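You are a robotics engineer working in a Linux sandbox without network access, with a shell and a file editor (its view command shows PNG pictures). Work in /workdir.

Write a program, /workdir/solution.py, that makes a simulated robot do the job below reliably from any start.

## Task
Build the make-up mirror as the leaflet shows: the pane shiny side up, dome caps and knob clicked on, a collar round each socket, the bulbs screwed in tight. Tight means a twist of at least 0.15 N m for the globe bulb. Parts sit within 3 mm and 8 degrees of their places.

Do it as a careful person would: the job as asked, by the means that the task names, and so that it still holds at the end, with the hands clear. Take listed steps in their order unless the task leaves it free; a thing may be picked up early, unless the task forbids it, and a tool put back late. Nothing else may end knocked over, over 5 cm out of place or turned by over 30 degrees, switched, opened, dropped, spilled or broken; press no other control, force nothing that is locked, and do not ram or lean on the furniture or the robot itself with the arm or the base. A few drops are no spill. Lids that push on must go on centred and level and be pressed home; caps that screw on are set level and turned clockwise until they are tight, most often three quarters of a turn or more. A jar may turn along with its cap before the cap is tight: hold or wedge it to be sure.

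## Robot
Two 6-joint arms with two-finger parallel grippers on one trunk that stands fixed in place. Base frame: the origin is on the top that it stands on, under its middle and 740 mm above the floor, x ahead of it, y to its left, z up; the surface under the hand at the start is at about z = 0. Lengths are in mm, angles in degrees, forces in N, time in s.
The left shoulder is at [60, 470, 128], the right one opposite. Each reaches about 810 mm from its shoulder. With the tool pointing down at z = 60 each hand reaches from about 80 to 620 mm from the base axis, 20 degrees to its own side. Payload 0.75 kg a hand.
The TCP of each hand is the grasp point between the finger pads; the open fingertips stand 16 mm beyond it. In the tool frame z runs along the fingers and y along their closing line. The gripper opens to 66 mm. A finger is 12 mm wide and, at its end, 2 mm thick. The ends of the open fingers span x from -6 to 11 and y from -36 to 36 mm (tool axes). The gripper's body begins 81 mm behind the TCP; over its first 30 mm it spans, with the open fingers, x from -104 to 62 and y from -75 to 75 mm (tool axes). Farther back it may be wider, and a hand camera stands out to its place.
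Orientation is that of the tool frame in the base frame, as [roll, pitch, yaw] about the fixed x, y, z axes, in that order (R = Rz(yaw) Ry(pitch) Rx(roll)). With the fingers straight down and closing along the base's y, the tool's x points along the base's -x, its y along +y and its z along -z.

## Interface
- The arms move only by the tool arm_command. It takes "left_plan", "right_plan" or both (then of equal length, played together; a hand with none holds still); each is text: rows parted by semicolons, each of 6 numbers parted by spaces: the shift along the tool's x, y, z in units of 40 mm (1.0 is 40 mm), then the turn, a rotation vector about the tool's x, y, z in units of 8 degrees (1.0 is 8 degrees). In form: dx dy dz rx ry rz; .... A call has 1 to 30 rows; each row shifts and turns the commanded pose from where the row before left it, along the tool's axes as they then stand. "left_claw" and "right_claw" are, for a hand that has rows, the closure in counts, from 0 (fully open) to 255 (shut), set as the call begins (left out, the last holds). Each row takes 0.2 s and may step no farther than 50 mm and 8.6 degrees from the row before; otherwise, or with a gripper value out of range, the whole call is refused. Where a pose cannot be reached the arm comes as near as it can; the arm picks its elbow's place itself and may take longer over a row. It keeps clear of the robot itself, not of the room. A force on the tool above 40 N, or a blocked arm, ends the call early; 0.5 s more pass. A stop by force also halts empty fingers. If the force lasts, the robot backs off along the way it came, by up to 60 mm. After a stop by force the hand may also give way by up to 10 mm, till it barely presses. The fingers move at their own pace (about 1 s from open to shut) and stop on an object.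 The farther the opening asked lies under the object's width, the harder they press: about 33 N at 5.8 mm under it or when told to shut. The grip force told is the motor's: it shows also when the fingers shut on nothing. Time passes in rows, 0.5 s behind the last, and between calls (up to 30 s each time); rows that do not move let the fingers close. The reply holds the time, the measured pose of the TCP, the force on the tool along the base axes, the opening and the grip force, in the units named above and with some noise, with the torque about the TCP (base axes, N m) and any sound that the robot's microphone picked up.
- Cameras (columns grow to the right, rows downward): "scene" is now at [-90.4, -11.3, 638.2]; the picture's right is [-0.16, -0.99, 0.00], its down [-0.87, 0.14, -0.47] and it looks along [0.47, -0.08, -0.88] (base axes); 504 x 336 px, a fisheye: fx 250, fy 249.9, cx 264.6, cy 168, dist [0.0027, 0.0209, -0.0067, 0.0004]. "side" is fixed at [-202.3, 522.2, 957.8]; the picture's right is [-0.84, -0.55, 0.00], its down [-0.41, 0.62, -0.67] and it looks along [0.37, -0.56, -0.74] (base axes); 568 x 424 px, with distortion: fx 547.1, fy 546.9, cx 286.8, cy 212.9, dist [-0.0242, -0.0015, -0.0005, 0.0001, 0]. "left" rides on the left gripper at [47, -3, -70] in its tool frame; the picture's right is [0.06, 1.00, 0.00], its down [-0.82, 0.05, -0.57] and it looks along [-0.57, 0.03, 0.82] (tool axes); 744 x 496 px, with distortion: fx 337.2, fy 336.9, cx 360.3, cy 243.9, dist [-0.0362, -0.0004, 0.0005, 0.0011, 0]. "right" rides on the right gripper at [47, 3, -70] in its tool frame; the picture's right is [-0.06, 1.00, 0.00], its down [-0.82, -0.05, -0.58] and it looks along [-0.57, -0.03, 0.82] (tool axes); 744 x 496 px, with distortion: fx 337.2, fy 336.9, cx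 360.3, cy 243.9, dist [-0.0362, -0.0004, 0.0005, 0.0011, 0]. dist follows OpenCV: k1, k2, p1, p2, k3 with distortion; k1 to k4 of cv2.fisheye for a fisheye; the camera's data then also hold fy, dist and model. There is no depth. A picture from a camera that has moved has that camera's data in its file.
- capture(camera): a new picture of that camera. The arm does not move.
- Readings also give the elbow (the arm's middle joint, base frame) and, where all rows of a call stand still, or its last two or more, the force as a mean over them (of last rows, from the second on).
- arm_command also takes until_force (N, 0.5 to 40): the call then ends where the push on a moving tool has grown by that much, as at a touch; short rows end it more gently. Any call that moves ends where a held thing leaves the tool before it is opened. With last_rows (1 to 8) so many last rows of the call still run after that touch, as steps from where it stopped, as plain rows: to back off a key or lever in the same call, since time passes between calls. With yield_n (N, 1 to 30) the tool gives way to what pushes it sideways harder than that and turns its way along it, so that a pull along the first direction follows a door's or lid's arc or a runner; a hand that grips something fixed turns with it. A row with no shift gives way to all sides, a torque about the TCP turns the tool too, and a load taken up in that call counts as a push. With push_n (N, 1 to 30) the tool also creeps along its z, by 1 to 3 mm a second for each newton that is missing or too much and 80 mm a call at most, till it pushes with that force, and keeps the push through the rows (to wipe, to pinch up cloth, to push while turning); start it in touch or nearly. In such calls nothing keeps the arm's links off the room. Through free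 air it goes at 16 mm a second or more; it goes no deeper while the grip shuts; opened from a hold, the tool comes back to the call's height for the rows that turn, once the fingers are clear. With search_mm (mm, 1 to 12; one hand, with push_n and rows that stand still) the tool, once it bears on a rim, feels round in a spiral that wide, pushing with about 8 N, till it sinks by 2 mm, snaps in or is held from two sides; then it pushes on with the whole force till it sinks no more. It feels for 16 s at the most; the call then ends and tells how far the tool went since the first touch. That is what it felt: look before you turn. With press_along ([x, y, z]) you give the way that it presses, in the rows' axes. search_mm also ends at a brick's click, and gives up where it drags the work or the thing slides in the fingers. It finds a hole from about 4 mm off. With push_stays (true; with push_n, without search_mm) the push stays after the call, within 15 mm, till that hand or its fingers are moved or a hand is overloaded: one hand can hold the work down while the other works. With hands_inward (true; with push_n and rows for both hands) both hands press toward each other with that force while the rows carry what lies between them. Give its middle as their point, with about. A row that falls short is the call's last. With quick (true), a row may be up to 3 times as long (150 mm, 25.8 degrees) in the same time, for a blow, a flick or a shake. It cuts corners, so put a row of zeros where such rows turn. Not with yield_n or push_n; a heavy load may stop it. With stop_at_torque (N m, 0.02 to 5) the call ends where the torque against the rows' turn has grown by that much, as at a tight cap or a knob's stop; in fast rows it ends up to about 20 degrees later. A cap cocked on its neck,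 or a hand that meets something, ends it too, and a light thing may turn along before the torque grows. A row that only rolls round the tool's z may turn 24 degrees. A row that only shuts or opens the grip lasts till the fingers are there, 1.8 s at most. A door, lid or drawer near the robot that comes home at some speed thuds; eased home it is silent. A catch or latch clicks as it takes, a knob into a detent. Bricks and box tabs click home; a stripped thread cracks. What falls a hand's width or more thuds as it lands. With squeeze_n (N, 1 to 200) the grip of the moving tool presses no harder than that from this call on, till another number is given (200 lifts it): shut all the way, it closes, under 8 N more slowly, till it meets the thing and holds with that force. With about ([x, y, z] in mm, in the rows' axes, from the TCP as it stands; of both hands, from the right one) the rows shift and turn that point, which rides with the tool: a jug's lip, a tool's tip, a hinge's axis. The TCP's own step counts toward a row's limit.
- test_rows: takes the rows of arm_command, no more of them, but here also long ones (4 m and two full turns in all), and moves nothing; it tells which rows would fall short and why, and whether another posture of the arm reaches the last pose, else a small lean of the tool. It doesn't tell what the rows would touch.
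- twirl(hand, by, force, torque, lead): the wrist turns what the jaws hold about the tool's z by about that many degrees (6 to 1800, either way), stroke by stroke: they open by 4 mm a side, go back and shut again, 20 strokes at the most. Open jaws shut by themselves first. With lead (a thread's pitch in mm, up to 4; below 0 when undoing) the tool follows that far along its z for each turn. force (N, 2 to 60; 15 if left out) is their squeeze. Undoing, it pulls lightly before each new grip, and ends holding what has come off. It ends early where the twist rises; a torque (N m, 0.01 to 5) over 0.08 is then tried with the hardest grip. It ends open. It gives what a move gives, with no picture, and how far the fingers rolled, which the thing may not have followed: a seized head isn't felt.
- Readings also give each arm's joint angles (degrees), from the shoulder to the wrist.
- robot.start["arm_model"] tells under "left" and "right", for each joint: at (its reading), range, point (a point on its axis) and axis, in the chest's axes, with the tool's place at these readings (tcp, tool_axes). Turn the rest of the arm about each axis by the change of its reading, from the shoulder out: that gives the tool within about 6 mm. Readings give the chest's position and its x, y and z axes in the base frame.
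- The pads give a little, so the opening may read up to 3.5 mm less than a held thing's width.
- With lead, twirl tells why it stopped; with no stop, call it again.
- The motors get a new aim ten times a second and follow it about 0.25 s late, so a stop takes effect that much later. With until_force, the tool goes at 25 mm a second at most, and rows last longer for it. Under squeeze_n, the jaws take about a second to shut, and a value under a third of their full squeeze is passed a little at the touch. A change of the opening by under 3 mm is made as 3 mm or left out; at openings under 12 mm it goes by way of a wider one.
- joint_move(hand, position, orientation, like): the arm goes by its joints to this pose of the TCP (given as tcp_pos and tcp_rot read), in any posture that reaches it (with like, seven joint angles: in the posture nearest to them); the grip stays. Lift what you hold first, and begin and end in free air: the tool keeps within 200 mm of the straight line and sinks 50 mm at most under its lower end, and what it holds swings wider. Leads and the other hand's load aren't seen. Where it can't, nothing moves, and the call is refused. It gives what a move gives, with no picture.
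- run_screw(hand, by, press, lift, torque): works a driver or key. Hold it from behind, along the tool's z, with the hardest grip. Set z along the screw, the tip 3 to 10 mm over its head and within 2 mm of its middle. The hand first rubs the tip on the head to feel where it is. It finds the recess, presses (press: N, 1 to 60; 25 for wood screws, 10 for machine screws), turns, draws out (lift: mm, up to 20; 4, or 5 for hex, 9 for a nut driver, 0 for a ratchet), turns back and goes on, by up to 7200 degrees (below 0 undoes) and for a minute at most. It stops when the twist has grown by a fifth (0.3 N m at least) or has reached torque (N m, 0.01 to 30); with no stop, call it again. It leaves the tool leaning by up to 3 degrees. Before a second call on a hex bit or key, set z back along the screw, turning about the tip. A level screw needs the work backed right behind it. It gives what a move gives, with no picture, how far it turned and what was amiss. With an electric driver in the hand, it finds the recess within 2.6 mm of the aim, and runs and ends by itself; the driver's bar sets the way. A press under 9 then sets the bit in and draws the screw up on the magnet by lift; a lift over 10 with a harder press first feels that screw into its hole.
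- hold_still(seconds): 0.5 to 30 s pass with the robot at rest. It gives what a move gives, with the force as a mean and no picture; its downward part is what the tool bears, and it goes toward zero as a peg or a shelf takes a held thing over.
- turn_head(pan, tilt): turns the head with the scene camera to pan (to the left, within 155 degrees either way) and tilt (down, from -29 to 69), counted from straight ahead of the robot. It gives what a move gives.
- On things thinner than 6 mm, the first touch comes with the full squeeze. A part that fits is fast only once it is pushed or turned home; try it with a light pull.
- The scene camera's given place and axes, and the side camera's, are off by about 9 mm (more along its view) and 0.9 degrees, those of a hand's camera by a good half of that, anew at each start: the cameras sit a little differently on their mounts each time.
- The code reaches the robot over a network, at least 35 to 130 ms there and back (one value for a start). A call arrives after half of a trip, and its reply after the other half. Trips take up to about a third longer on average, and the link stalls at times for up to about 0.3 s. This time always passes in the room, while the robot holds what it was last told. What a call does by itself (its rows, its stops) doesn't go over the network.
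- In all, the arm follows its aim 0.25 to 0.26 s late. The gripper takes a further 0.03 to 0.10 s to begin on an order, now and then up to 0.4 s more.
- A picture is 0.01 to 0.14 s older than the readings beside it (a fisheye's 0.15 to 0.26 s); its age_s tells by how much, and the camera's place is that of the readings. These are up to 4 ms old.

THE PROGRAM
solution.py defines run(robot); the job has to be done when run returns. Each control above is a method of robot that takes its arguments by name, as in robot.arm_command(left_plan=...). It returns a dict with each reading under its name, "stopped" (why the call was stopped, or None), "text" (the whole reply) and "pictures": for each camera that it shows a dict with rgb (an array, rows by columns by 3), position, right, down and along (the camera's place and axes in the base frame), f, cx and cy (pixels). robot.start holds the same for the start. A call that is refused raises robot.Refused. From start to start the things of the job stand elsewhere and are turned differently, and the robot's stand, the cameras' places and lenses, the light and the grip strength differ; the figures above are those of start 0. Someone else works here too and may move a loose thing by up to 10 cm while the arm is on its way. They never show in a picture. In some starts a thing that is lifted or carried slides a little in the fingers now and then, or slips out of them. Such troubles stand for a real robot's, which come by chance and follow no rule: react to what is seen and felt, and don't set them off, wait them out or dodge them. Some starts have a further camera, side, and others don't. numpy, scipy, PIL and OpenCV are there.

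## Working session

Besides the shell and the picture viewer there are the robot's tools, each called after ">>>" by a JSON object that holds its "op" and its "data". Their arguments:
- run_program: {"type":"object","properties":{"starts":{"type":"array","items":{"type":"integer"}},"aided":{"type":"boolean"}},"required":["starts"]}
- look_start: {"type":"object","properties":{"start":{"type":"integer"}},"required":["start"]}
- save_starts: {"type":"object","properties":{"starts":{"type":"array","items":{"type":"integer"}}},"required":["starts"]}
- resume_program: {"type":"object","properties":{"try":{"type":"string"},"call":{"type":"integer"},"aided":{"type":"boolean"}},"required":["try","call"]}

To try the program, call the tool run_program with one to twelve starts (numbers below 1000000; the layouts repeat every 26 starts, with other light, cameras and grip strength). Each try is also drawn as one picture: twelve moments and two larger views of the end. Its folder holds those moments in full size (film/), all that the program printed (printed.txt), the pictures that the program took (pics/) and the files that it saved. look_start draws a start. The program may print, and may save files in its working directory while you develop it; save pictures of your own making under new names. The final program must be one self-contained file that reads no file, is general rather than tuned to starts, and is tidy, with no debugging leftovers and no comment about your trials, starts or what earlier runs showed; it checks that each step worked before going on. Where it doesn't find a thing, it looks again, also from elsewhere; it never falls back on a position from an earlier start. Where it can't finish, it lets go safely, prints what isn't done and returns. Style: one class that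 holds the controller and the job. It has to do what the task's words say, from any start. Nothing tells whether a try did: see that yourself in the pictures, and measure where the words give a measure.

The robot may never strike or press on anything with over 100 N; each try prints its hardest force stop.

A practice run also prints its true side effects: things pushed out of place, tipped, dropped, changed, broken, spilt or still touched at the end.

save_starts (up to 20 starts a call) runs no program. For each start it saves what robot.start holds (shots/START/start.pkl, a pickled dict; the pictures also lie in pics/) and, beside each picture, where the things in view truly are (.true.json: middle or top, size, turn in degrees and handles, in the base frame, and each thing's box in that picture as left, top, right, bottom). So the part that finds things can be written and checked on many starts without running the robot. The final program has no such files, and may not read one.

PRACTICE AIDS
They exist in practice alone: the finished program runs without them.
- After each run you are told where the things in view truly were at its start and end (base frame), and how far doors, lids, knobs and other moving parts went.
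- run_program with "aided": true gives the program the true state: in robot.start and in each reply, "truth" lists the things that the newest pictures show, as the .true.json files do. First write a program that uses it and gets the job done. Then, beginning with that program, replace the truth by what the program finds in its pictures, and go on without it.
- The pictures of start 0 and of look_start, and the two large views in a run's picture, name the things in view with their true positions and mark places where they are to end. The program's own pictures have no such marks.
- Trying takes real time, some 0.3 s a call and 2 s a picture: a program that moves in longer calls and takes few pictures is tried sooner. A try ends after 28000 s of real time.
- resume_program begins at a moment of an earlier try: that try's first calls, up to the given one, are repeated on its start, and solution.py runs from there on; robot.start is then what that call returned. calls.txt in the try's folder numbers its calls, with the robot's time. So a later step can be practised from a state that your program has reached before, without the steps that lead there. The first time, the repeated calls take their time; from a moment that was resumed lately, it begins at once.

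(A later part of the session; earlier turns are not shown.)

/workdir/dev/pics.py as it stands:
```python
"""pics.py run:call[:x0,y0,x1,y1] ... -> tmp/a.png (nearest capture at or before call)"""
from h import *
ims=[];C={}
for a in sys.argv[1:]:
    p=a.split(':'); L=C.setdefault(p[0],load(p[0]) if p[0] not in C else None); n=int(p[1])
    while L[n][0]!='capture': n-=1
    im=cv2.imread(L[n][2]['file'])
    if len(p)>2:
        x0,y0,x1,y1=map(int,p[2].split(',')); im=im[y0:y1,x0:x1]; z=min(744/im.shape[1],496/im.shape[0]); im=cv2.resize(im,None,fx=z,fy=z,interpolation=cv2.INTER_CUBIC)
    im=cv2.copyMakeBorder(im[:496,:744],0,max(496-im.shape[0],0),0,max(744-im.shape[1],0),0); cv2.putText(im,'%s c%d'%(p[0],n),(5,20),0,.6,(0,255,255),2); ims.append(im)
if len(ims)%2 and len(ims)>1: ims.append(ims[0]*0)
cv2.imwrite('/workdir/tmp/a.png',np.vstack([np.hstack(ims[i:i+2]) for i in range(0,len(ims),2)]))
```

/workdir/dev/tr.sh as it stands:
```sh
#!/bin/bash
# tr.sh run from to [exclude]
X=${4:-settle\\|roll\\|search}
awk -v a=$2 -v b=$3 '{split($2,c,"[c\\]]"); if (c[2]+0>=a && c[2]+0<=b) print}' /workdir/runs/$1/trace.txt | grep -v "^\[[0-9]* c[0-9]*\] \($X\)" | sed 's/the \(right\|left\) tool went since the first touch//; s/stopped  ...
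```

>>> {"op": "run_program", "data": {"starts": [89,90,91,92,93,94,95,96,97,98,99,100]}}

```text
start 89: the program ran to its end; ended at 1181 s after 635 calls; force stops 0; side effects: none; picture: runs/031_start89/film.png
truly, at the start (base frame, mm): mirror frame middle [298.0, 9.0, 31.0], turned -8.0 degrees; mirror pane middle [436.0, 373.0, 33.0], turned -99.0 degrees; socket collar middle [310.0, -219.0, 8.0], turned 19.0 degrees; socket collar middle [174.0, -345.0, 8.0], turned -22.0 degrees; socket collar middle [236.0, -288.0, 8.0], turned 22.0 degrees; socket collar middle [233.0, -197.0, 8.0], turned 40.0 degrees; socket collar middle [532.0, -347.0, 8.0], turned 160.0 degrees; socket collar middle [239.0, -459.0, 8.0], turned -90.0 degrees; dome cap middle [453.0, 191.0, 8.0], turned 17.0 degrees; dome cap middle [241.0, 195.0, 8.0], turned -152.0 degrees; dome cap middle [198.0, 253.0, 8.0], turned -32.0 degrees; dome cap middle [150.0, 325.0, 8.0], turned -105.0 degrees; dimmer knob middle [295.0, 455.0, 9.0], turned 22.0 degrees; globe bulb middle [431.0, -473.0, 18.0], turned -78.0 degrees; globe bulb middle [385.0, -268.0, 48.0], turned -91.0 degrees; globe bulb middle [554.0, -436.0, 18.0], turned 52.0 degrees
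truly, at the end (base frame, mm): mirror frame middle [298.0, 8.0, 31.0], turned -8.0 degrees; mirror pane middle [301.0, 26.0, 51.0], turned 172.0 degrees; socket collar middle [415.0, -90.0, 40.0], turned 19.0 degrees; socket collar middle [181.0, 107.0, 40.0], turned -102.0 degrees; socket collar middle [168.0, 27.0, 40.0], turned -58.0 degrees; socket collar middle [426.0, -11.0, 40.0], turned 42.0 degrees; socket collar middle [158.0, -52.0, 40.0], turned 180.0 degrees; socket collar middle [438.0, 68.0, 40.0], turned 115.0 degrees; dome cap middle [376.0, 86.0, 61.0], turned -3.0 degrees; dome cap middle [245.0, 106.0, 61.0], turned -162.0 degrees; dome cap middle [225.0, -35.0, 61.0], turned 33.0 degrees; dome cap middle [355.0, -54.0, 61.0], turned 104.0 degrees; dimmer knob middle [283.0, -89.0, 44.0], turned 80.0 degrees; globe bulb middle [426.0, -11.0, 74.0], turned -123.0 degrees; globe bulb middle [415.0, -90.0, 74.0], turned -77.0 degrees; globe bulb middle [438.0, 68.0, 74.0], turned -117.0 degrees
[c122] the dome cap is no longer where it was
[c635] The mirror is built.

start 90: the program ran to its end; ended at 1530 s after 827 calls; force stops 0; side effects: none; picture: runs/031_start90/film.png
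truly, at the start (base frame, mm): mirror frame middle [337.0, 148.0, 31.0], turned -91.0 degrees; mirror pane middle [462.0, 492.0, 33.0], turned -93.0 degrees; socket collar middle [215.0, -182.0, 8.0], turned 159.0 degrees; socket collar middle [686.0, -235.0, 8.0], turned 117.0 degrees; socket collar middle [315.0, -168.0, 8.0], turned 105.0 degrees; socket collar middle [370.0, -350.0, 8.0], turned 3.0 degrees; socket collar middle [128.0, 33.0, 8.0], turned -120.0 degrees; socket collar middle [310.0, -110.0, 8.0], turned -101.0 degrees; dome cap middle [327.0, 466.0, 8.0], turned 37.0 degrees; dome cap middle [265.0, 477.0, 8.0], turned -94.0 degrees; dome cap middle [220.0, 539.0, 8.0], turned -11.0 degrees; dome cap middle [486.0, 359.0, 8.0], turned -60.0 degrees; dimmer knob middle [335.0, 398.0, 9.0], turned -31.0 degrees; globe bulb middle [393.0, -96.0, 48.0], turned -90.0 degrees; globe bulb middle [83.0, -268.0, 18.0], turned -167.0 degrees; globe bulb middle [266.0, -356.0, 18.0], turned 12.0 degrees
truly, at the end (base frame, mm): mirror frame middle [337.0, 148.0, 31.0], turned -90.0 degrees; mirror pane middle [354.0, 149.0, 51.0], turned -90.0 degrees; socket collar middle [417.0, 278.0, 40.0], turned 101.0 degrees; socket collar middle [257.0, 279.0, 40.0], turned -32.0 degrees; socket collar middle [416.0, 18.0, 40.0], turned 104.0 degrees; socket collar middle [256.0, 20.0, 40.0], turned 54.0 degrees; socket collar middle [339.0, 278.0, 40.0], turned -120.0 degrees; socket collar middle [336.0, 19.0, 40.0], turned -91.0 degrees; dome cap middle [283.0, 83.0, 61.0], turned -38.0 degrees; dome cap middle [284.0, 215.0, 61.0], turned -145.0 degrees; dome cap middle [425.0, 82.0, 61.0], turned -150.0 degrees; dome cap middle [426.0, 214.0, 61.0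], turned -80.0 degrees; dimmer knob middle [239.0, 149.0, 44.0], turned -82.0 degrees; globe bulb middle [416.0, 18.0, 74.0], turned -95.0 degrees; globe bulb middle [418.0, 278.0, 74.0], turned -31.0 degrees; globe bulb middle [258.0, 279.0, 74.0], turned -58.0 degrees
[c107] the dome cap is no longer where it was
[c827] The mirror is built.

start 91: the program ran to its end; ended at 1394 s after 728 calls; force stops 0; side effects: none; picture: runs/031_start91/film.png
truly, at the start (base frame, mm): mirror frame middle [302.0, 98.0, 31.0], turned 83.0 degrees; mirror pane middle [336.0, 396.0, 33.0], turned -89.0 degrees; socket collar middle [70.0, -257.0, 8.0], turned -156.0 degrees; socket collar middle [107.0, -125.0, 8.0], turned -130.0 degrees; socket collar middle [260.0, -436.0, 8.0], turned -133.0 degrees; socket collar middle [74.0, -337.0, 8.0], turned 21.0 degrees; socket collar middle [276.0, -165.0, 8.0], turned 22.0 degrees; socket collar middle [117.0, -195.0, 8.0], turned -102.0 degrees; dome cap middle [194.0, 402.0, 8.0], turned -57.0 degrees; dome cap middle [123.0, 266.0, 8.0], turned -79.0 degrees; dome cap middle [73.0, 112.0, 8.0], turned -133.0 degrees; dome cap middle [223.0, 524.0, 8.0], turned 120.0 degrees; dimmer knob middle [21.0, 340.0, 9.0], turned -4.0 degrees; globe bulb middle [592.0, -227.0, 18.0], turned 20.0 degrees; globe bulb middle [193.0, -168.0, 18.0], turned 105.0 degrees; globe bulb middle [563.0, -371.0, 18.0], turned -47.0 degrees
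truly, at the end (base frame, mm): mirror frame middle [302.0, 98.0, 31.0], turned 83.0 degrees; mirror pane middle [284.0, 102.0, 51.0], turned -97.0 degrees; socket collar middle [399.0, 216.0, 40.0], turned 145.0 degrees; socket collar middle [319.0, 227.0, 40.0], turned -140.0 degrees; socket collar middle [364.0, -42.0, 40.0], turned -73.0 degrees; socket collar middle [240.0, 237.0, 40.0], turned -55.0 degrees; socket collar middle [285.0, -31.0, 40.0], turned 42.0 degrees; socket collar middle [206.0, -20.0, 40.0], turned -142.0 degrees; dome cap middle [205.0, 44.0, 61.0], turned -77.0 degrees; dome cap middle [222.0, 175.0, 61.0], turned -50.0 degrees; dome cap middle [346.0, 26.0, 61.0], turned -33.0 degrees; dome cap middle [363.0, 157.0, 61.0], turned 87.0 degrees; dimmer knob middle [399.0, 85.0, 44.0], turned 68.0 degrees; globe bulb middle [319.0, 227.0, 74.0], turned -96.0 degrees; globe bulb middle [240.0, 237.0, 74.0], turned -86.0 degrees; globe bulb middle [285.0, -31.0, 74.0], turned -36.0 degrees
[c728] The mirror is built.

start 92: the program ran to its end; ended at 1549 s after 865 calls; force stops 0; side effects: none; picture: runs/031_start92/film.png
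truly, at the start (base frame, mm): mirror frame middle [375.0, 165.0, 31.0], turned 99.0 degrees; mirror pane middle [507.0, 475.0, 33.0], turned -82.0 degrees; socket collar middle [315.0, -112.0, 8.0], turned 137.0 degrees; socket collar middle [551.0, -113.0, 8.0], turned 166.0 degrees; socket collar middle [162.0, -256.0, 8.0], turned -99.0 degrees; socket collar middle [432.0, -353.0, 8.0], turned 45.0 degrees; socket collar middle [149.0, -179.0, 8.0], turned -122.0 degrees; socket collar middle [177.0, -22.0, 8.0], turned 163.0 degrees; dome cap middle [319.0, 665.0, 8.0], turned -173.0 degrees; dome cap middle [117.0, 252.0, 8.0], turned -29.0 degrees; dome cap middle [108.0, 95.0, 8.0], turned 158.0 degrees; dome cap middle [297.0, 430.0, 8.0], turned 155.0 degrees; dimmer knob middle [303.0, 577.0, 9.0], turned 173.0 degrees; globe bulb middle [606.0, -251.0, 18.0], turned -89.0 degrees; globe bulb middle [230.0, -140.0, 18.0], turned -76.0 degrees; globe bulb middle [310.0, -255.0, 18.0], turned -79.0 degrees
truly, at the end (base frame, mm): mirror frame middle [374.0, 167.0, 31.0], turned 99.0 degrees; mirror pane middle [355.0, 164.0, 51.0], turned -81.0 degrees; socket collar middle [474.0, 51.0, 40.0], turned 147.0 degrees; socket collar middle [275.0, 282.0, 40.0], turned -65.0 degrees; socket collar middle [354.0, 294.0, 40.0], turned -17.0 degrees; socket collar middle [316.0, 26.0, 40.0], turned 105.0 degrees; socket collar middle [433.0, 308.0, 40.0], turned -142.0 degrees; socket collar middle [395.0, 38.0, 40.0], turned -152.0 degrees; dome cap middle [416.0, 240.0, 61.0], turned 116.0 degrees; dome cap middle [297.0, 87.0, 61.0], turned 21.0 degrees; dome cap middle [437.0, 110.0, 61.0], turned -93.0 degrees; dome cap middle [276.0, 218.0, 61.0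], turned 115.0 degrees; dimmer knob middle [471.0, 182.0, 44.0], turned 154.0 degrees; globe bulb middle [432.0, 308.0, 74.0], turned -45.0 degrees; globe bulb middle [274.0, 282.0, 74.0], turned -52.0 degrees; globe bulb middle [316.0, 26.0, 74.0], turned -113.0 degrees
[c207] the right arm was stopped: stopped in row 5 (right hand): the held thing left the tool; th
[c547] the left arm cannot reach its goal
[c865] The mirror is built.

start 93: the program ran to its end; ended at 1494 s after 818 calls; force stops 0; side effects: none; picture: runs/031_start93/film.png
truly, at the start (base frame, mm): mirror frame middle [292.0, 30.0, 31.0], turned 178.0 degrees; mirror pane middle [431.0, 407.0, 33.0], turned -67.0 degrees; socket collar middle [290.0, -316.0, 8.0], turned -72.0 degrees; socket collar middle [652.0, -247.0, 8.0], turned -86.0 degrees; socket collar middle [147.0, -327.0, 8.0], turned -170.0 degrees; socket collar middle [242.0, -180.0, 8.0], turned 169.0 degrees; socket collar middle [323.0, -169.0, 8.0], turned 111.0 degrees; socket collar middle [558.0, -324.0, 8.0], turned 119.0 degrees; dome cap middle [144.0, 358.0, 8.0], turned -100.0 degrees; dome cap middle [457.0, 225.0, 8.0], turned -50.0 degrees; dome cap middle [153.0, 277.0, 8.0], turned 2.0 degrees; dome cap middle [313.0, 236.0, 8.0], turned -167.0 degrees; dimmer knob middle [75.0, 149.0, 9.0], turned -95.0 degrees; globe bulb middle [138.0, -173.0, 18.0], turned 23.0 degrees; globe bulb middle [393.0, -270.0, 48.0], turned -90.0 degrees; globe bulb middle [288.0, -469.0, 18.0], turned -52.0 degrees
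truly, at the end (base frame, mm): mirror frame middle [291.0, 29.0, 31.0], turned 178.0 degrees; mirror pane middle [292.0, 12.0, 51.0], turned 178.0 degrees; socket collar middle [162.0, 34.0, 40.0], turned -83.0 degrees; socket collar middle [424.0, 105.0, 40.0], turned -77.0 degrees; socket collar middle [165.0, 115.0, 40.0], turned 80.0 degrees; socket collar middle [158.0, -45.0, 40.0], turned 120.0 degrees; socket collar middle [419.0, -54.0, 40.0], turned 111.0 degrees; socket collar middle [422.0, 25.0, 40.0], turned -121.0 degrees; dome cap middle [354.0, -62.0, 61.0], turned 61.0 degrees; dome cap middle [359.0, 80.0, 61.0], turned -71.0 degrees; dome cap middle [222.0, -57.0, 61.0], turned 112.0 degrees; dome cap middle [227.0, 85.0, 61.0], turned 174.0 degrees; dimmer knob middle [295.0, 127.0, 44.0], turned -46.0 degrees; globe bulb middle [421.0, 25.0, 74.0], turned -124.0 degrees; globe bulb middle [159.0, -46.0, 74.0], turned -60.0 degrees; globe bulb middle [164.0, 114.0, 74.0], turned -64.0 degrees
[c634] the left arm cannot reach its goal
[c818] The mirror is built.

start 94: the program ran to its end; ended at 1395 s after 756 calls; force stops 0; side effects: none; picture: runs/031_start94/film.png
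truly, at the start (base frame, mm): mirror frame middle [380.0, 166.0, 31.0], turned -93.0 degrees; mirror pane middle [441.0, 489.0, 33.0], turned -85.0 degrees; socket collar middle [263.0, -78.0, 8.0], turned 168.0 degrees; socket collar middle [56.0, -244.0, 8.0], turned -129.0 degrees; socket collar middle [242.0, -337.0, 8.0], turned -179.0 degrees; socket collar middle [439.0, -315.0, 8.0], turned -40.0 degrees; socket collar middle [157.0, -36.0, 8.0], turned 124.0 degrees; socket collar middle [255.0, -224.0, 8.0], turned -82.0 degrees; dome cap middle [92.0, 221.0, 8.0], turned 82.0 degrees; dome cap middle [238.0, 397.0, 8.0], turned 79.0 degrees; dome cap middle [150.0, 570.0, 8.0], turned -179.0 degrees; dome cap middle [154.0, 200.0, 8.0], turned -145.0 degrees; dimmer knob middle [137.0, 312.0, 9.0], turned 133.0 degrees; globe bulb middle [349.0, -355.0, 18.0], turned -16.0 degrees; globe bulb middle [592.0, -97.0, 18.0], turned 90.0 degrees; globe bulb middle [321.0, -210.0, 18.0], turned -99.0 degrees
truly, at the end (base frame, mm): mirror frame middle [379.0, 166.0, 31.0], turned -93.0 degrees; mirror pane middle [397.0, 166.0, 51.0], turned -93.0 degrees; socket collar middle [372.0, 36.0, 40.0], turned -162.0 degrees; socket collar middle [307.0, 300.0, 40.0], turned -161.0 degrees; socket collar middle [387.0, 296.0, 40.0], turned -57.0 degrees; socket collar middle [291.0, 42.0, 40.0], turned 59.0 degrees; socket collar middle [451.0, 32.0, 40.0], turned -36.0 degrees; socket collar middle [467.0, 291.0, 40.0], turned 27.0 degrees; dome cap middle [471.0, 227.0, 61.0], turned -147.0 degrees; dome cap middle [464.0, 95.0, 61.0], turned -90.0 degrees; dome cap middle [322.0, 103.0, 61.0], turned -105.0 degrees; dimmer knob middle [281.0, 172.0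, 44.0], turned 153.0 degrees; globe bulb middle [371.0, 37.0, 74.0], turned -93.0 degrees; globe bulb middle [466.0, 292.0, 74.0], turned -92.0 degrees; globe bulb middle [291.0, 41.0, 74.0], turned -107.0 degrees; globe bulb middle [451.0, 32.0, 74.0], turned -131.0 degrees
[c620] the bulb is no longer where it was
[c756] The mirror is built.

start 95: the program ran to its end; ended at 1407 s after 729 calls; force stops 0; side effects: none; picture: runs/031_start95/film.png
truly, at the start (base frame, mm): mirror frame middle [338.0, 16.0, 31.0], turned -90.0 degrees; mirror pane middle [383.0, 312.0, 33.0], turned -91.0 degrees; socket collar middle [429.0, -504.0, 8.0], turned -123.0 degrees; socket collar middle [238.0, -347.0, 8.0], turned -74.0 degrees; socket collar middle [201.0, -444.0, 8.0], turned 105.0 degrees; socket collar middle [156.0, -284.0, 8.0], turned -143.0 degrees; socket collar middle [126.0, -201.0, 8.0], turned 23.0 degrees; socket collar middle [264.0, -268.0, 8.0], turned 159.0 degrees; dome cap middle [131.0, 269.0, 8.0], turned 37.0 degrees; dome cap middle [259.0, 370.0, 8.0], turned 57.0 degrees; dome cap middle [126.0, 7.0, 8.0], turned -104.0 degrees; dome cap middle [159.0, 132.0, 8.0], turned 144.0 degrees; dimmer knob middle [187.0, 460.0, 9.0], turned 24.0 degrees; globe bulb middle [552.0, -346.0, 18.0], turned 163.0 degrees; globe bulb middle [393.0, -320.0, 48.0], turned -90.0 degrees; globe bulb middle [303.0, -497.0, 18.0], turned -50.0 degrees
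truly, at the end (base frame, mm): mirror frame middle [338.0, 17.0, 31.0], turned -90.0 degrees; mirror pane middle [356.0, 17.0, 51.0], turned -89.0 degrees; socket collar middle [339.0, -112.0, 40.0], turned -68.0 degrees; socket collar middle [419.0, -113.0, 40.0], turned -42.0 degrees; socket collar middle [338.0, 148.0, 40.0], turned -26.0 degrees; socket collar middle [260.0, -113.0, 40.0], turned -143.0 degrees; socket collar middle [259.0, 147.0, 40.0], turned -107.0 degrees; socket collar middle [419.0, 148.0, 40.0], turned -69.0 degrees; dome cap middle [427.0, 84.0, 61.0], turned 67.0 degrees; dome cap middle [285.0, 83.0, 61.0], turned 27.0 degrees; dome cap middle [428.0, -48.0, 61.0], turned -179.0 degrees; dome cap middle [286.0, -49.0, 61.0], turned -127.0 degrees; dimmer knob middle [240.0, 17.0, 44.0], turned 24.0 degrees; globe bulb middle [418.0, 148.0, 74.0], turned -127.0 degrees; globe bulb middle [259.0, -113.0, 74.0], turned -3.0 degrees; globe bulb middle [339.0, -113.0, 74.0], turned -113.0 degrees
[c117] the dome cap is no longer where it was
[c176] the left arm was stopped: stopped in row 6 (left hand): the held thing left the tool; the 
[c337] the right arm stays 5 mm off its goal
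[c729] The mirror is built.

start 96: the program ran to its end; ended at 1899 s after 996 calls; force stops 1, the hardest at 40 N; side effects: none; picture: runs/031_start96/film.png
truly, at the start (base frame, mm): mirror frame middle [320.0, 17.0, 31.0], turned -86.0 degrees; mirror pane middle [426.0, 322.0, 33.0], turned -98.0 degrees; socket collar middle [274.0, -241.0, 8.0], turned -168.0 degrees; socket collar middle [127.0, -321.0, 8.0], turned -85.0 degrees; socket collar middle [421.0, -534.0, 8.0], turned -86.0 degrees; socket collar middle [194.0, -440.0, 8.0], turned 46.0 degrees; socket collar middle [-26.0, -342.0, 8.0], turned 135.0 degrees; socket collar middle [218.0, -218.0, 8.0], turned -19.0 degrees; dome cap middle [167.0, 254.0, 8.0], turned -86.0 degrees; dome cap middle [237.0, 234.0, 8.0], turned 70.0 degrees; dome cap middle [250.0, 358.0, 8.0], turned -163.0 degrees; dome cap middle [439.0, 419.0, 8.0], turned -160.0 degrees; dimmer knob middle [89.0, 68.0, 9.0], turned 44.0 degrees; globe bulb middle [0.0, -132.0, 18.0], turned -123.0 degrees; globe bulb middle [202.0, -332.0, 18.0], turned 178.0 degrees; globe bulb middle [315.0, -518.0, 18.0], turned 81.0 degrees
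truly, at the end (base frame, mm): mirror frame middle [319.0, 16.0, 31.0], turned -86.0 degrees; mirror pane middle [337.0, 18.0, 51.0], turned -86.0 degrees; socket collar middle [248.0, -118.0, 40.0], turned -159.0 degrees; socket collar middle [231.0, 141.0, 40.0], turned 173.0 degrees; socket collar middle [408.0, -108.0, 40.0], turned -17.0 degrees; socket collar middle [311.0, 146.0, 40.0], turned -63.0 degrees; socket collar middle [391.0, 151.0, 40.0], turned 23.0 degrees; socket collar middle [328.0, -113.0, 40.0], turned -30.0 degrees; dome cap middle [270.0, -53.0, 61.0], turned -86.0 degrees; dome cap middle [262.0, 78.0, 61.0], turned 58.0 degrees; dome cap middle [412.0, -44.0, 61.0], turned -25.0 degrees; dome cap middle [404.0, 87.0, 61.0], turned 158.0 degrees; dimmer knob middle [221.0, 10.0, 44.0], turned 33.0 degrees; globe bulb middle [-84.0, -158.0, 18.0], turned 31.0 degrees; globe bulb middle [407.0, -109.0, 74.0], turned -143.0 degrees; globe bulb middle [327.0, -114.0, 74.0], turned -140.0 degrees
[c364] the right camera cannot be brought to look at [ -25. -356.    8.]
[c699] the right arm was stopped: stopped in row 6 (right hand): the force on the tool passed its
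[c702] the bulb is no longer where it was
[c711] the right arm stays 4 mm off its goal
[c714] the bulb is no longer where it was
[c763] a bulb is not to be found
[c811] a bulb is not to be found

start 97: the program ran to its end; ended at 1543 s after 841 calls; force stops 0; side effects: none; picture: runs/031_start97/film.png
truly, at the start (base frame, mm): mirror frame middle [334.0, 31.0, 31.0], turned -90.0 degrees; mirror pane middle [384.0, 397.0, 33.0], turned -85.0 degrees; socket collar middle [309.0, -259.0, 8.0], turned 16.0 degrees; socket collar middle [217.0, -187.0, 8.0], turned 95.0 degrees; socket collar middle [64.0, -333.0, 8.0], turned -175.0 degrees; socket collar middle [295.0, -198.0, 8.0], turned -84.0 degrees; socket collar middle [516.0, 51.0, 8.0], turned -13.0 degrees; socket collar middle [352.0, -470.0, 8.0], turned 57.0 degrees; dome cap middle [161.0, 355.0, 8.0], turned -166.0 degrees; dome cap middle [505.0, 187.0, 8.0], turned -37.0 degrees; dome cap middle [165.0, 163.0, 8.0], turned -81.0 degrees; dome cap middle [121.0, 220.0, 8.0], turned 170.0 degrees; dimmer knob middle [511.0, 265.0, 9.0], turned 106.0 degrees; globe bulb middle [311.0, -321.0, 18.0], turned 142.0 degrees; globe bulb middle [238.0, -449.0, 18.0], turned -10.0 degrees; globe bulb middle [78.0, -196.0, 18.0], turned -51.0 degrees
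truly, at the end (base frame, mm): mirror frame middle [335.0, 32.0, 31.0], turned -90.0 degrees; mirror pane middle [352.0, 32.0, 51.0], turned -90.0 degrees; socket collar middle [413.0, -99.0, 40.0], turned 26.0 degrees; socket collar middle [334.0, -98.0, 40.0], turned 84.0 degrees; socket collar middle [335.0, 161.0, 40.0], turned 24.0 degrees; socket collar middle [253.0, -98.0, 40.0], turned -75.0 degrees; socket collar middle [415.0, 161.0, 40.0], turned -14.0 degrees; socket collar middle [255.0, 163.0, 40.0], turned -13.0 degrees; dome cap middle [423.0, -35.0, 61.0], turned -27.0 degrees; dome cap middle [424.0, 97.0, 61.0], turned -47.0 degrees; dome cap middle [282.0, 98.0, 61.0], turned -72.0 degrees; dome cap middle [281.0, -34.0, 61.0], turned -119.0 degrees; dimmer knob middle [237.0, 32.0, 44.0], turned -3.0 degrees; globe bulb middle [254.0, -98.0, 74.0], turned -113.0 degrees; globe bulb middle [414.0, -99.0, 74.0], turned -60.0 degrees; globe bulb middle [415.0, 161.0, 74.0], turned -128.0 degrees
[c841] The mirror is built.

start 98: the program ran to its end; ended at 1394 s after 753 calls; force stops 0; side effects: none; picture: runs/031_start98/film.png
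truly, at the start (base frame, mm): mirror frame middle [345.0, 150.0, 31.0], turned -90.0 degrees; mirror pane middle [436.0, 493.0, 33.0], turned -96.0 degrees; socket collar middle [514.0, 61.0, 8.0], turned 60.0 degrees; socket collar middle [202.0, -156.0, 8.0], turned -92.0 degrees; socket collar middle [169.0, -342.0, 8.0], turned -61.0 degrees; socket collar middle [151.0, -53.0, 8.0], turned 103.0 degrees; socket collar middle [566.0, -146.0, 8.0], turned -165.0 degrees; socket collar middle [426.0, -333.0, 8.0], turned -163.0 degrees; dome cap middle [522.0, 309.0, 8.0], turned 35.0 degrees; dome cap middle [145.0, 139.0, 8.0], turned -78.0 degrees; dome cap middle [239.0, 391.0, 8.0], turned 141.0 degrees; dome cap middle [326.0, 644.0, 8.0], turned -155.0 degrees; dimmer knob middle [84.0, 331.0, 9.0], turned -153.0 degrees; globe bulb middle [85.0, -199.0, 18.0], turned 112.0 degrees; globe bulb middle [305.0, -316.0, 18.0], turned 110.0 degrees; globe bulb middle [319.0, -189.0, 18.0], turned 152.0 degrees
truly, at the end (base frame, mm): mirror frame middle [344.0, 151.0, 31.0], turned -90.0 degrees; mirror pane middle [362.0, 152.0, 51.0], turned -90.0 degrees; socket collar middle [424.0, 281.0, 40.0], turned 171.0 degrees; socket collar middle [345.0, 22.0, 40.0], turned -102.0 degrees; socket collar middle [344.0, 281.0, 40.0], turned -163.0 degrees; socket collar middle [264.0, 281.0, 40.0], turned 43.0 degrees; socket collar middle [425.0, 22.0, 40.0], turned -144.0 degrees; socket collar middle [264.0, 21.0, 40.0], turned -113.0 degrees; dome cap middle [433.0, 217.0, 61.0], turned 26.0 degrees; dome cap middle [433.0, 85.0, 61.0], turned -52.0 degrees; dome cap middle [291.0, 217.0, 61.0], turned 121.0 degrees; dome cap middle [291.0, 85.0, 61.0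], turned 63.0 degrees; dimmer knob middle [246.0, 151.0, 44.0], turned 36.0 degrees; globe bulb middle [264.0, 281.0, 74.0], turned -79.0 degrees; globe bulb middle [424.0, 281.0, 74.0], turned -62.0 degrees; globe bulb middle [424.0, 21.0, 74.0], turned 99.0 degrees
[c170] the dome cap is no longer where it was
[c753] The mirror is built.

start 99: the program ran to its end; ended at 1656 s after 844 calls; force stops 0; side effects: none; picture: runs/031_start99/film.png
truly, at the start (base frame, mm): mirror frame middle [348.0, 102.0, 31.0], turned -89.0 degrees; mirror pane middle [317.0, 460.0, 33.0], turned -80.0 degrees; socket collar middle [128.0, -13.0, 8.0], turned 148.0 degrees; socket collar middle [237.0, -182.0, 8.0], turned 7.0 degrees; socket collar middle [104.0, -171.0, 8.0], turned -152.0 degrees; socket collar middle [311.0, -145.0, 8.0], turned 152.0 degrees; socket collar middle [571.0, -88.0, 8.0], turned 49.0 degrees; socket collar middle [185.0, -366.0, 8.0], turned 119.0 degrees; dome cap middle [115.0, 336.0, 8.0], turned -63.0 degrees; dome cap middle [278.0, 312.0, 8.0], turned -74.0 degrees; dome cap middle [98.0, 200.0, 8.0], turned 153.0 degrees; dome cap middle [160.0, 92.0, 8.0], turned 108.0 degrees; dimmer knob middle [389.0, 322.0, 9.0], turned 88.0 degrees; globe bulb middle [326.0, -211.0, 18.0], turned -23.0 degrees; globe bulb middle [278.0, -327.0, 18.0], turned -112.0 degrees; globe bulb middle [601.0, -222.0, 18.0], turned 160.0 degrees
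truly, at the end (base frame, mm): mirror frame middle [347.0, 102.0, 31.0], turned -89.0 degrees; mirror pane middle [366.0, 103.0, 51.0], turned -89.0 degrees; socket collar middle [265.0, 232.0, 40.0], turned 88.0 degrees; socket collar middle [348.0, -28.0, 40.0], turned 47.0 degrees; socket collar middle [347.0, 232.0, 40.0], turned 168.0 degrees; socket collar middle [268.0, -29.0, 40.0], turned 162.0 degrees; socket collar middle [428.0, -27.0, 40.0], turned 60.0 degrees; socket collar middle [427.0, 232.0, 40.0], turned 160.0 degrees; dome cap middle [437.0, 37.0, 61.0], turned 117.0 degrees; dome cap middle [294.0, 167.0, 61.0], turned -94.0 degrees; dome cap middle [436.0, 169.0, 61.0], turned -88.0 degrees; dome cap middle [295.0, 35.0, 61.0], turned 144.0 degrees; dimmer knob middle [249.0, 101.0, 44.0], turned -2.0 degrees; globe bulb middle [269.0, -29.0, 74.0], turned -113.0 degrees; globe bulb middle [349.0, -28.0, 74.0], turned -114.0 degrees; globe bulb middle [346.0, 232.0, 74.0], turned -54.0 degrees
[c682] the bulb cannot be laid down here
[c685] the bulb cannot be laid down here
[c844] The mirror is built.

start 100: the program ran to its end; ended at 1512 s after 811 calls; force stops 0; side effects: none; picture: runs/031_start100/film.png
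truly, at the start (base frame, mm): mirror frame middle [345.0, 150.0, 31.0], turned -90.0 degrees; mirror pane middle [398.0, 498.0, 33.0], turned -98.0 degrees; socket collar middle [516.0, 146.0, 8.0], turned 102.0 degrees; socket collar middle [139.0, 62.0, 8.0], turned 45.0 degrees; socket collar middle [148.0, -227.0, 8.0], turned 127.0 degrees; socket collar middle [131.0, -39.0, 8.0], turned -47.0 degrees; socket collar middle [432.0, -372.0, 8.0], turned -42.0 degrees; socket collar middle [179.0, -324.0, 8.0], turned 174.0 degrees; dome cap middle [134.0, 201.0, 8.0], turned -83.0 degrees; dome cap middle [449.0, 362.0, 8.0], turned 15.0 degrees; dome cap middle [232.0, 430.0, 8.0], turned 137.0 degrees; dome cap middle [356.0, 375.0, 8.0], turned 77.0 degrees; dimmer knob middle [176.0, 242.0, 9.0], turned 66.0 degrees; globe bulb middle [324.0, -101.0, 18.0], turned -99.0 degrees; globe bulb middle [587.0, -135.0, 18.0], turned -18.0 degrees; globe bulb middle [260.0, -365.0, 18.0], turned -164.0 degrees
truly, at the end (base frame, mm): mirror frame middle [345.0, 151.0, 31.0], turned -90.0 degrees; mirror pane middle [363.0, 152.0, 51.0], turned -90.0 degrees; socket collar middle [345.0, 20.0, 40.0], turned 63.0 degrees; socket collar middle [344.0, 280.0, 40.0], turned 52.0 degrees; socket collar middle [426.0, 21.0, 40.0], turned -24.0 degrees; socket collar middle [425.0, 281.0, 40.0], turned -37.0 degrees; socket collar middle [266.0, 21.0, 40.0], turned -13.0 degrees; socket collar middle [265.0, 281.0, 40.0], turned -106.0 degrees; dome cap middle [292.0, 85.0, 61.0], turned -52.0 degrees; dome cap middle [434.0, 217.0, 61.0], turned -17.0 degrees; dome cap middle [434.0, 85.0, 61.0], turned 38.0 degrees; dome cap middle [292.0, 217.0, 61.0], turned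 47.0 degrees; dimmer knob middle [247.0, 151.0, 44.0], turned 66.0 degrees; globe bulb middle [425.0, 21.0, 74.0], turned -91.0 degrees; globe bulb middle [345.0, 21.0, 74.0], turned -83.0 degrees; globe bulb middle [265.0, 21.0, 74.0], turned -99.0 degrees
[c93] the dome cap is no longer where it was
[c421] the right arm stays 4 mm off its goal
[c811] The mirror is built.
```

```bash
cd /workdir/dev; W=220 ./tr.sh 031_start96 680 780 2>&1 | head -80; cat ../runs/031_start96/printed.txt; sed -n 695,716p ../runs/031_start96/calls.txt | cut -c1-200
```

```text
[c682] tighten True -36.4 [-0.34, -0.09, 0.34]
[c685] measure_frame [312.43 12.01 0.36] -84.87
[c685] measure_globe [ 0.33 -0.15 92.13] h 91.7
[c686] screw_in DONE
[c686] plan none
[c689] glance 220 bulb(7,-128,24|70)
[c689] plan bulb right at [ 7. -128. 24.] lean 70 tilt 43 cost 14.2 relay [ 530. -540. 22.5]
[c699] !! the right arm was stopped: 6 (right hand): the force on the tool passed its limit at 40 N (the readings are from after the stop); the commanded pose is now the measured one
[c700] plan bulb right at [ 6. -128. 24.] lean 69 tilt 48 cost 14.9 relay [ 530. -540. 22.5]
[c702] !! the bulb is no longer where it was
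[c703] plan bulb right at [ -23. -118. 24.] lean 69 tilt 55 cost 16.1 relay [ 530. -540. 22.5]
[c711] !! the right arm stays 4 mm off its goal
[c712] plan bulb right at [ -23. -118. 24.] lean 71 tilt 61 cost 17.2 relay [ 530. -540. 22.5]
[c714] !! the bulb is no longer where it was
[c717] glance 330 
[c720] glance 330 
[c723] glance 330 
[c726] glance 330 
[c729] glance 330 
[c732] glance 330 
[c734] glance 330 
[c736] glance 330 
[c738] glance 330 
[c740] glance 330 
[c742] glance 330 
[c744] glance 330 
[c746] glance 330 
[c749] glance 330 
[c751] glance 330 
[c753] glance 330 
[c755] glance 330 
[c757] glance 330 
[c759] glance 330 
[c761] glance 330 
[c763] glance 330 
[c763] !! a bulb is not to be found
[c765] glance 330 
[c768] glance 330 
[c771] glance 330 
[c774] glance 330 
[c777] glance 330 
[c780] glance 330 
[c364] the right camera cannot be brought to look at [ -25. -356.    8.]
[c699] the right arm was stopped: stopped in row 6 (right hand): the force on the tool passed its
[c702] the bulb is no longer where it was
[c711] the right arm stays 4 mm off its goal
[c714] the bulb is no longer where it was
[c763] a bulb is not to be found
[c811] a bulb is not to be found
695 1301.0 s arm_command
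696 1302.7 s arm_command
697 1304.5 s arm_command
698 1306.3 s arm_command
699 1307.9 s arm_command
700 1309.4 s arm_command
701 1315.4 s arm_command
702 1315.5 s capture
703 1317.2 s arm_command
704 1320.0 s arm_command
705 1320.0 s capture
706 1322.3 s arm_command
707 1324.0 s arm_command
708 1325.8 s arm_command
709 1327.6 s arm_command
710 1329.4 s arm_command
711 1331.1 s arm_command
712 1332.7 s arm_command
713 1340.1 s arm_command
714 1340.2 s capture
715 1341.8 s arm_command
716 1344.6 s arm_command
```

View /workdir/runs/031_start96/film.png

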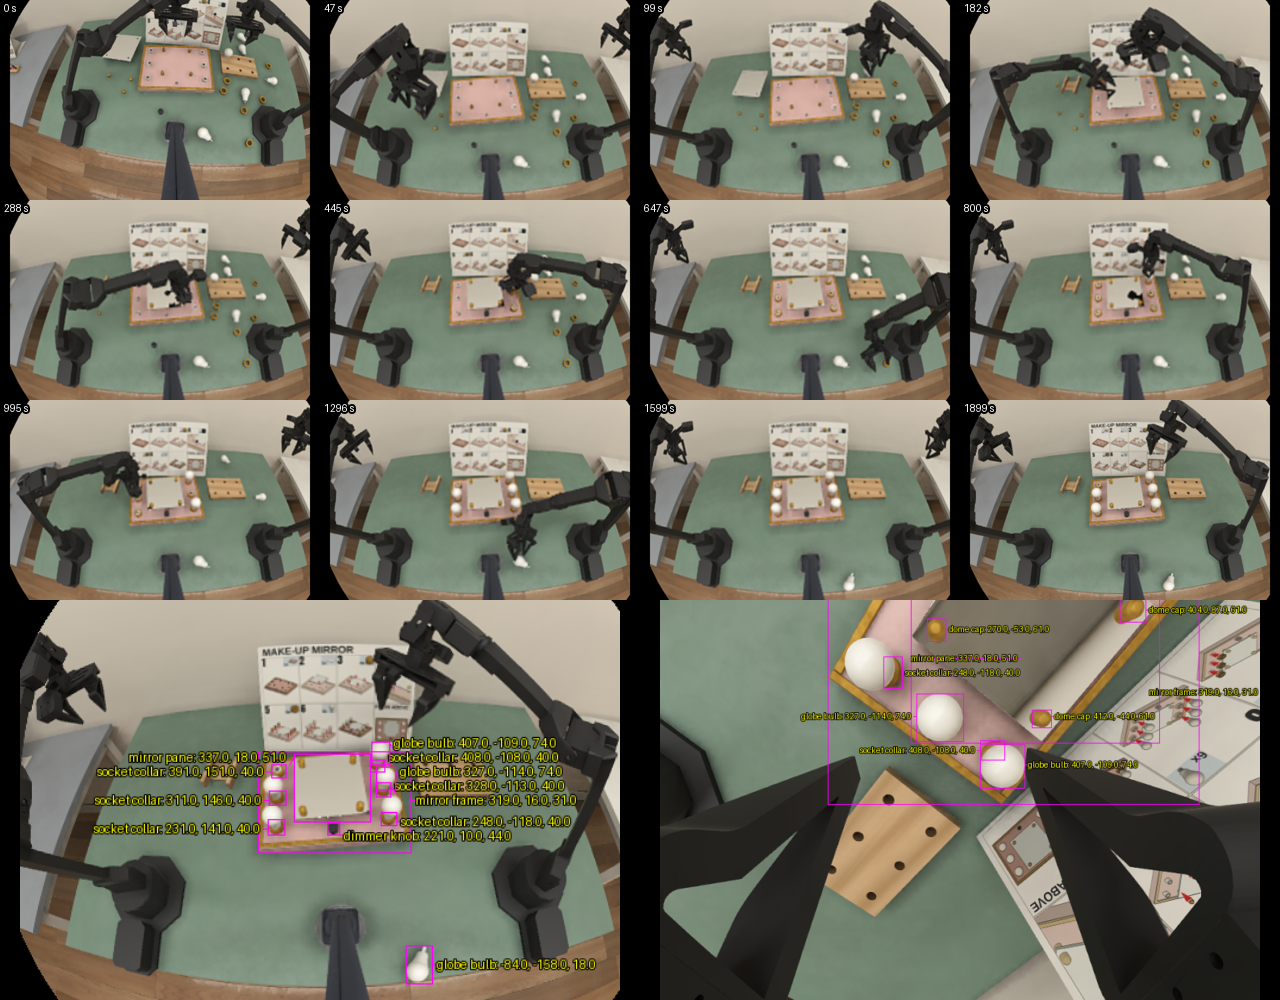

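```bash
cd /workdir/dev; python b4.py 031_start96 689 714 | cut -c1-260; cat b4.py; python pics.py 031_start96:692 031_start96:702 031_start96:705 031_start96:714; ls ../runs/031_start96/pics | tail -70 | head -20
```

```text
689 capture
690 20 [  3.9 -26.3  79. ] {'right_claw': 39} [44.1, -114.1, 63.6] [1.4, 1.8, 4.8] 56.0 
691 capture
692 6 [-0.1  1.5 21.6] {} [30.8, -111.2, 45.0] [-1.3, -3.3, -0.9] 56.0 
693 6 [ 1.4 -0.6 21.8] {} [17.7, -109.5, 31.2] [2.9, -2.8, 5.9] 56.0 
694 6 [0.  0.1 1.9] {} [17.7, -109.3, 31.2] [5.3, -5.6, 10.6] 56.2 
695 6 [0.1 0.  1.8] {} [17.7, -109.3, 31.2] [5.8, -4.1, 10.2] 56.2 
696 6 [0.1 0.  1.8] {} [17.6, -109.2, 31.3] [7.8, -4.0, 13.5] 56.5 
697 6 [ 0.1 -0.1  1.8] {} [17.5, -109.2, 31.2] [6.0, -12.2, 16.5] 56.2 
698 6 [ 0.1 -0.1  1.7] {} [17.4, -109.3, 31.3] [7.8, -11.3, 19.2] 56.5 
699 6 [-0.  -0.1  1.8] {} [17.6, -109.5, 31.3] [1.4, -0.3, 1.0] 56.0 stops so far: 1, the hardest at 40 N stopped in row 6 (right hand): the force on the tool passed its limit at 40 N (the readings are from after the stop); the commanded p
700 5 [ 18.5  26.1 -32.5] {} [16.8, -110.8, 68.5] [-0.4, 0.6, -8.9] 56.0 stops so far: 1, the hardest at 40 N
701 19 [-51.2  26.5 -21.9] {'right_claw': 39} [44.0, -137.1, 58.4] [-0.4, -0.1, 4.1] 56.0 stops so far: 1, the hardest at 40 N
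702 capture
703 5 [ 32.3 -22.  -30.2] {} [43.2, -135.0, 100.2] [-0.3, 0.7, -8.1] 56.0 stops so far: 1, the hardest at 40 N
704 6 [-15.4  16.3  54.3] {'right_claw': 39} [21.8, -116.4, 56.7] [-2.0, -5.8, 1.0] 56.0 stops so far: 1, the hardest at 40 N
705 capture
706 7 [-3.6  0.4 24.5] {} [3.5, -111.6, 36.4] [-2.1, -3.2, 0.1] 56.0 stops so far: 1, the hardest at 40 N
707 6 [ 2.1 -0.2 18.8] {} [-8.3, -102.1, 28.7] [2.8, 1.8, 0.6] 55.8 stops so far: 1, the hardest at 40 N
708 6 [-1.6 -1.7  1.7] {} [-8.3, -102.0, 28.4] [2.2, -1.0, 1.4] 55.5 stops so far: 1, the hardest at 40 N
709 6 [-1.5 -1.9  1.5] {} [-8.4, -102.1, 28.5] [1.2, -1.3, 2.6] 56.0 stops so far: 1, the hardest at 40 N
710 6 [-1.5 -1.8  1.5] {} [-8.5, -102.2, 28.5] [5.6, 10.0, -1.1] 56.2 stops so far: 1, the hardest at 40 N
711 6 [-1.5 -1.7  1.5] {} [-8.6, -102.3, 28.5] [4.6, 6.6, 2.1] 56.2 stops so far: 1, the hardest at 40 N
712 5 [ 32.9 -19.7 -25. ] {} [-18.0, -109.6, 61.6] [-0.7, 0.2, -8.4] 56.0 stops so far: 1, the hardest at 40 N
713 30 [ 92.4  14.1 -33.3] {'right_claw': 39} [22.3, -115.8, 54.8] [-1.6, 0.1, 4.0] 56.0 stops so far: 1, the hardest at 40 N
from replay import *
import re
L=load(sys.argv[1])
for n in range(int(sys.argv[2]),int(sys.argv[3])):
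    name,k,r=L[n]
    if name!='arm_command': print(n,name); continue
    a='left' if 'left_plan' in k else 'right'
    rows=np.array([[float(x) for x in row.split()] for row in k[a+'_plan'].split(';')])
    t=[l for l in r['text'].split('\n') if not re.match(r'(left|right)[_ ](tcp|force|ft|grip|grasp|joint|elbow|mean)|chest|head|time',l)]
    print(n,len(rows),(rows.sum(0)[:3]*40).round(1),{x:y for x,y in k.items() if 'plan' not in x and x!='press_along'},r[a+'_tcp_pos'],r[a+'_force'],r[a+'_gripper_width'],' '.join(t)[:170])
919_right.json
919_right.png
921_right.json
921_right.png
923_right.json
923_right.png
925_right.json
925_right.png
927_right.json
927_right.png
930_left.json
930_left.png
933_right.json
933_right.png
936_left.json
936_left.png
939_right.json
939_right.png
942_left.json
942_left.png
```

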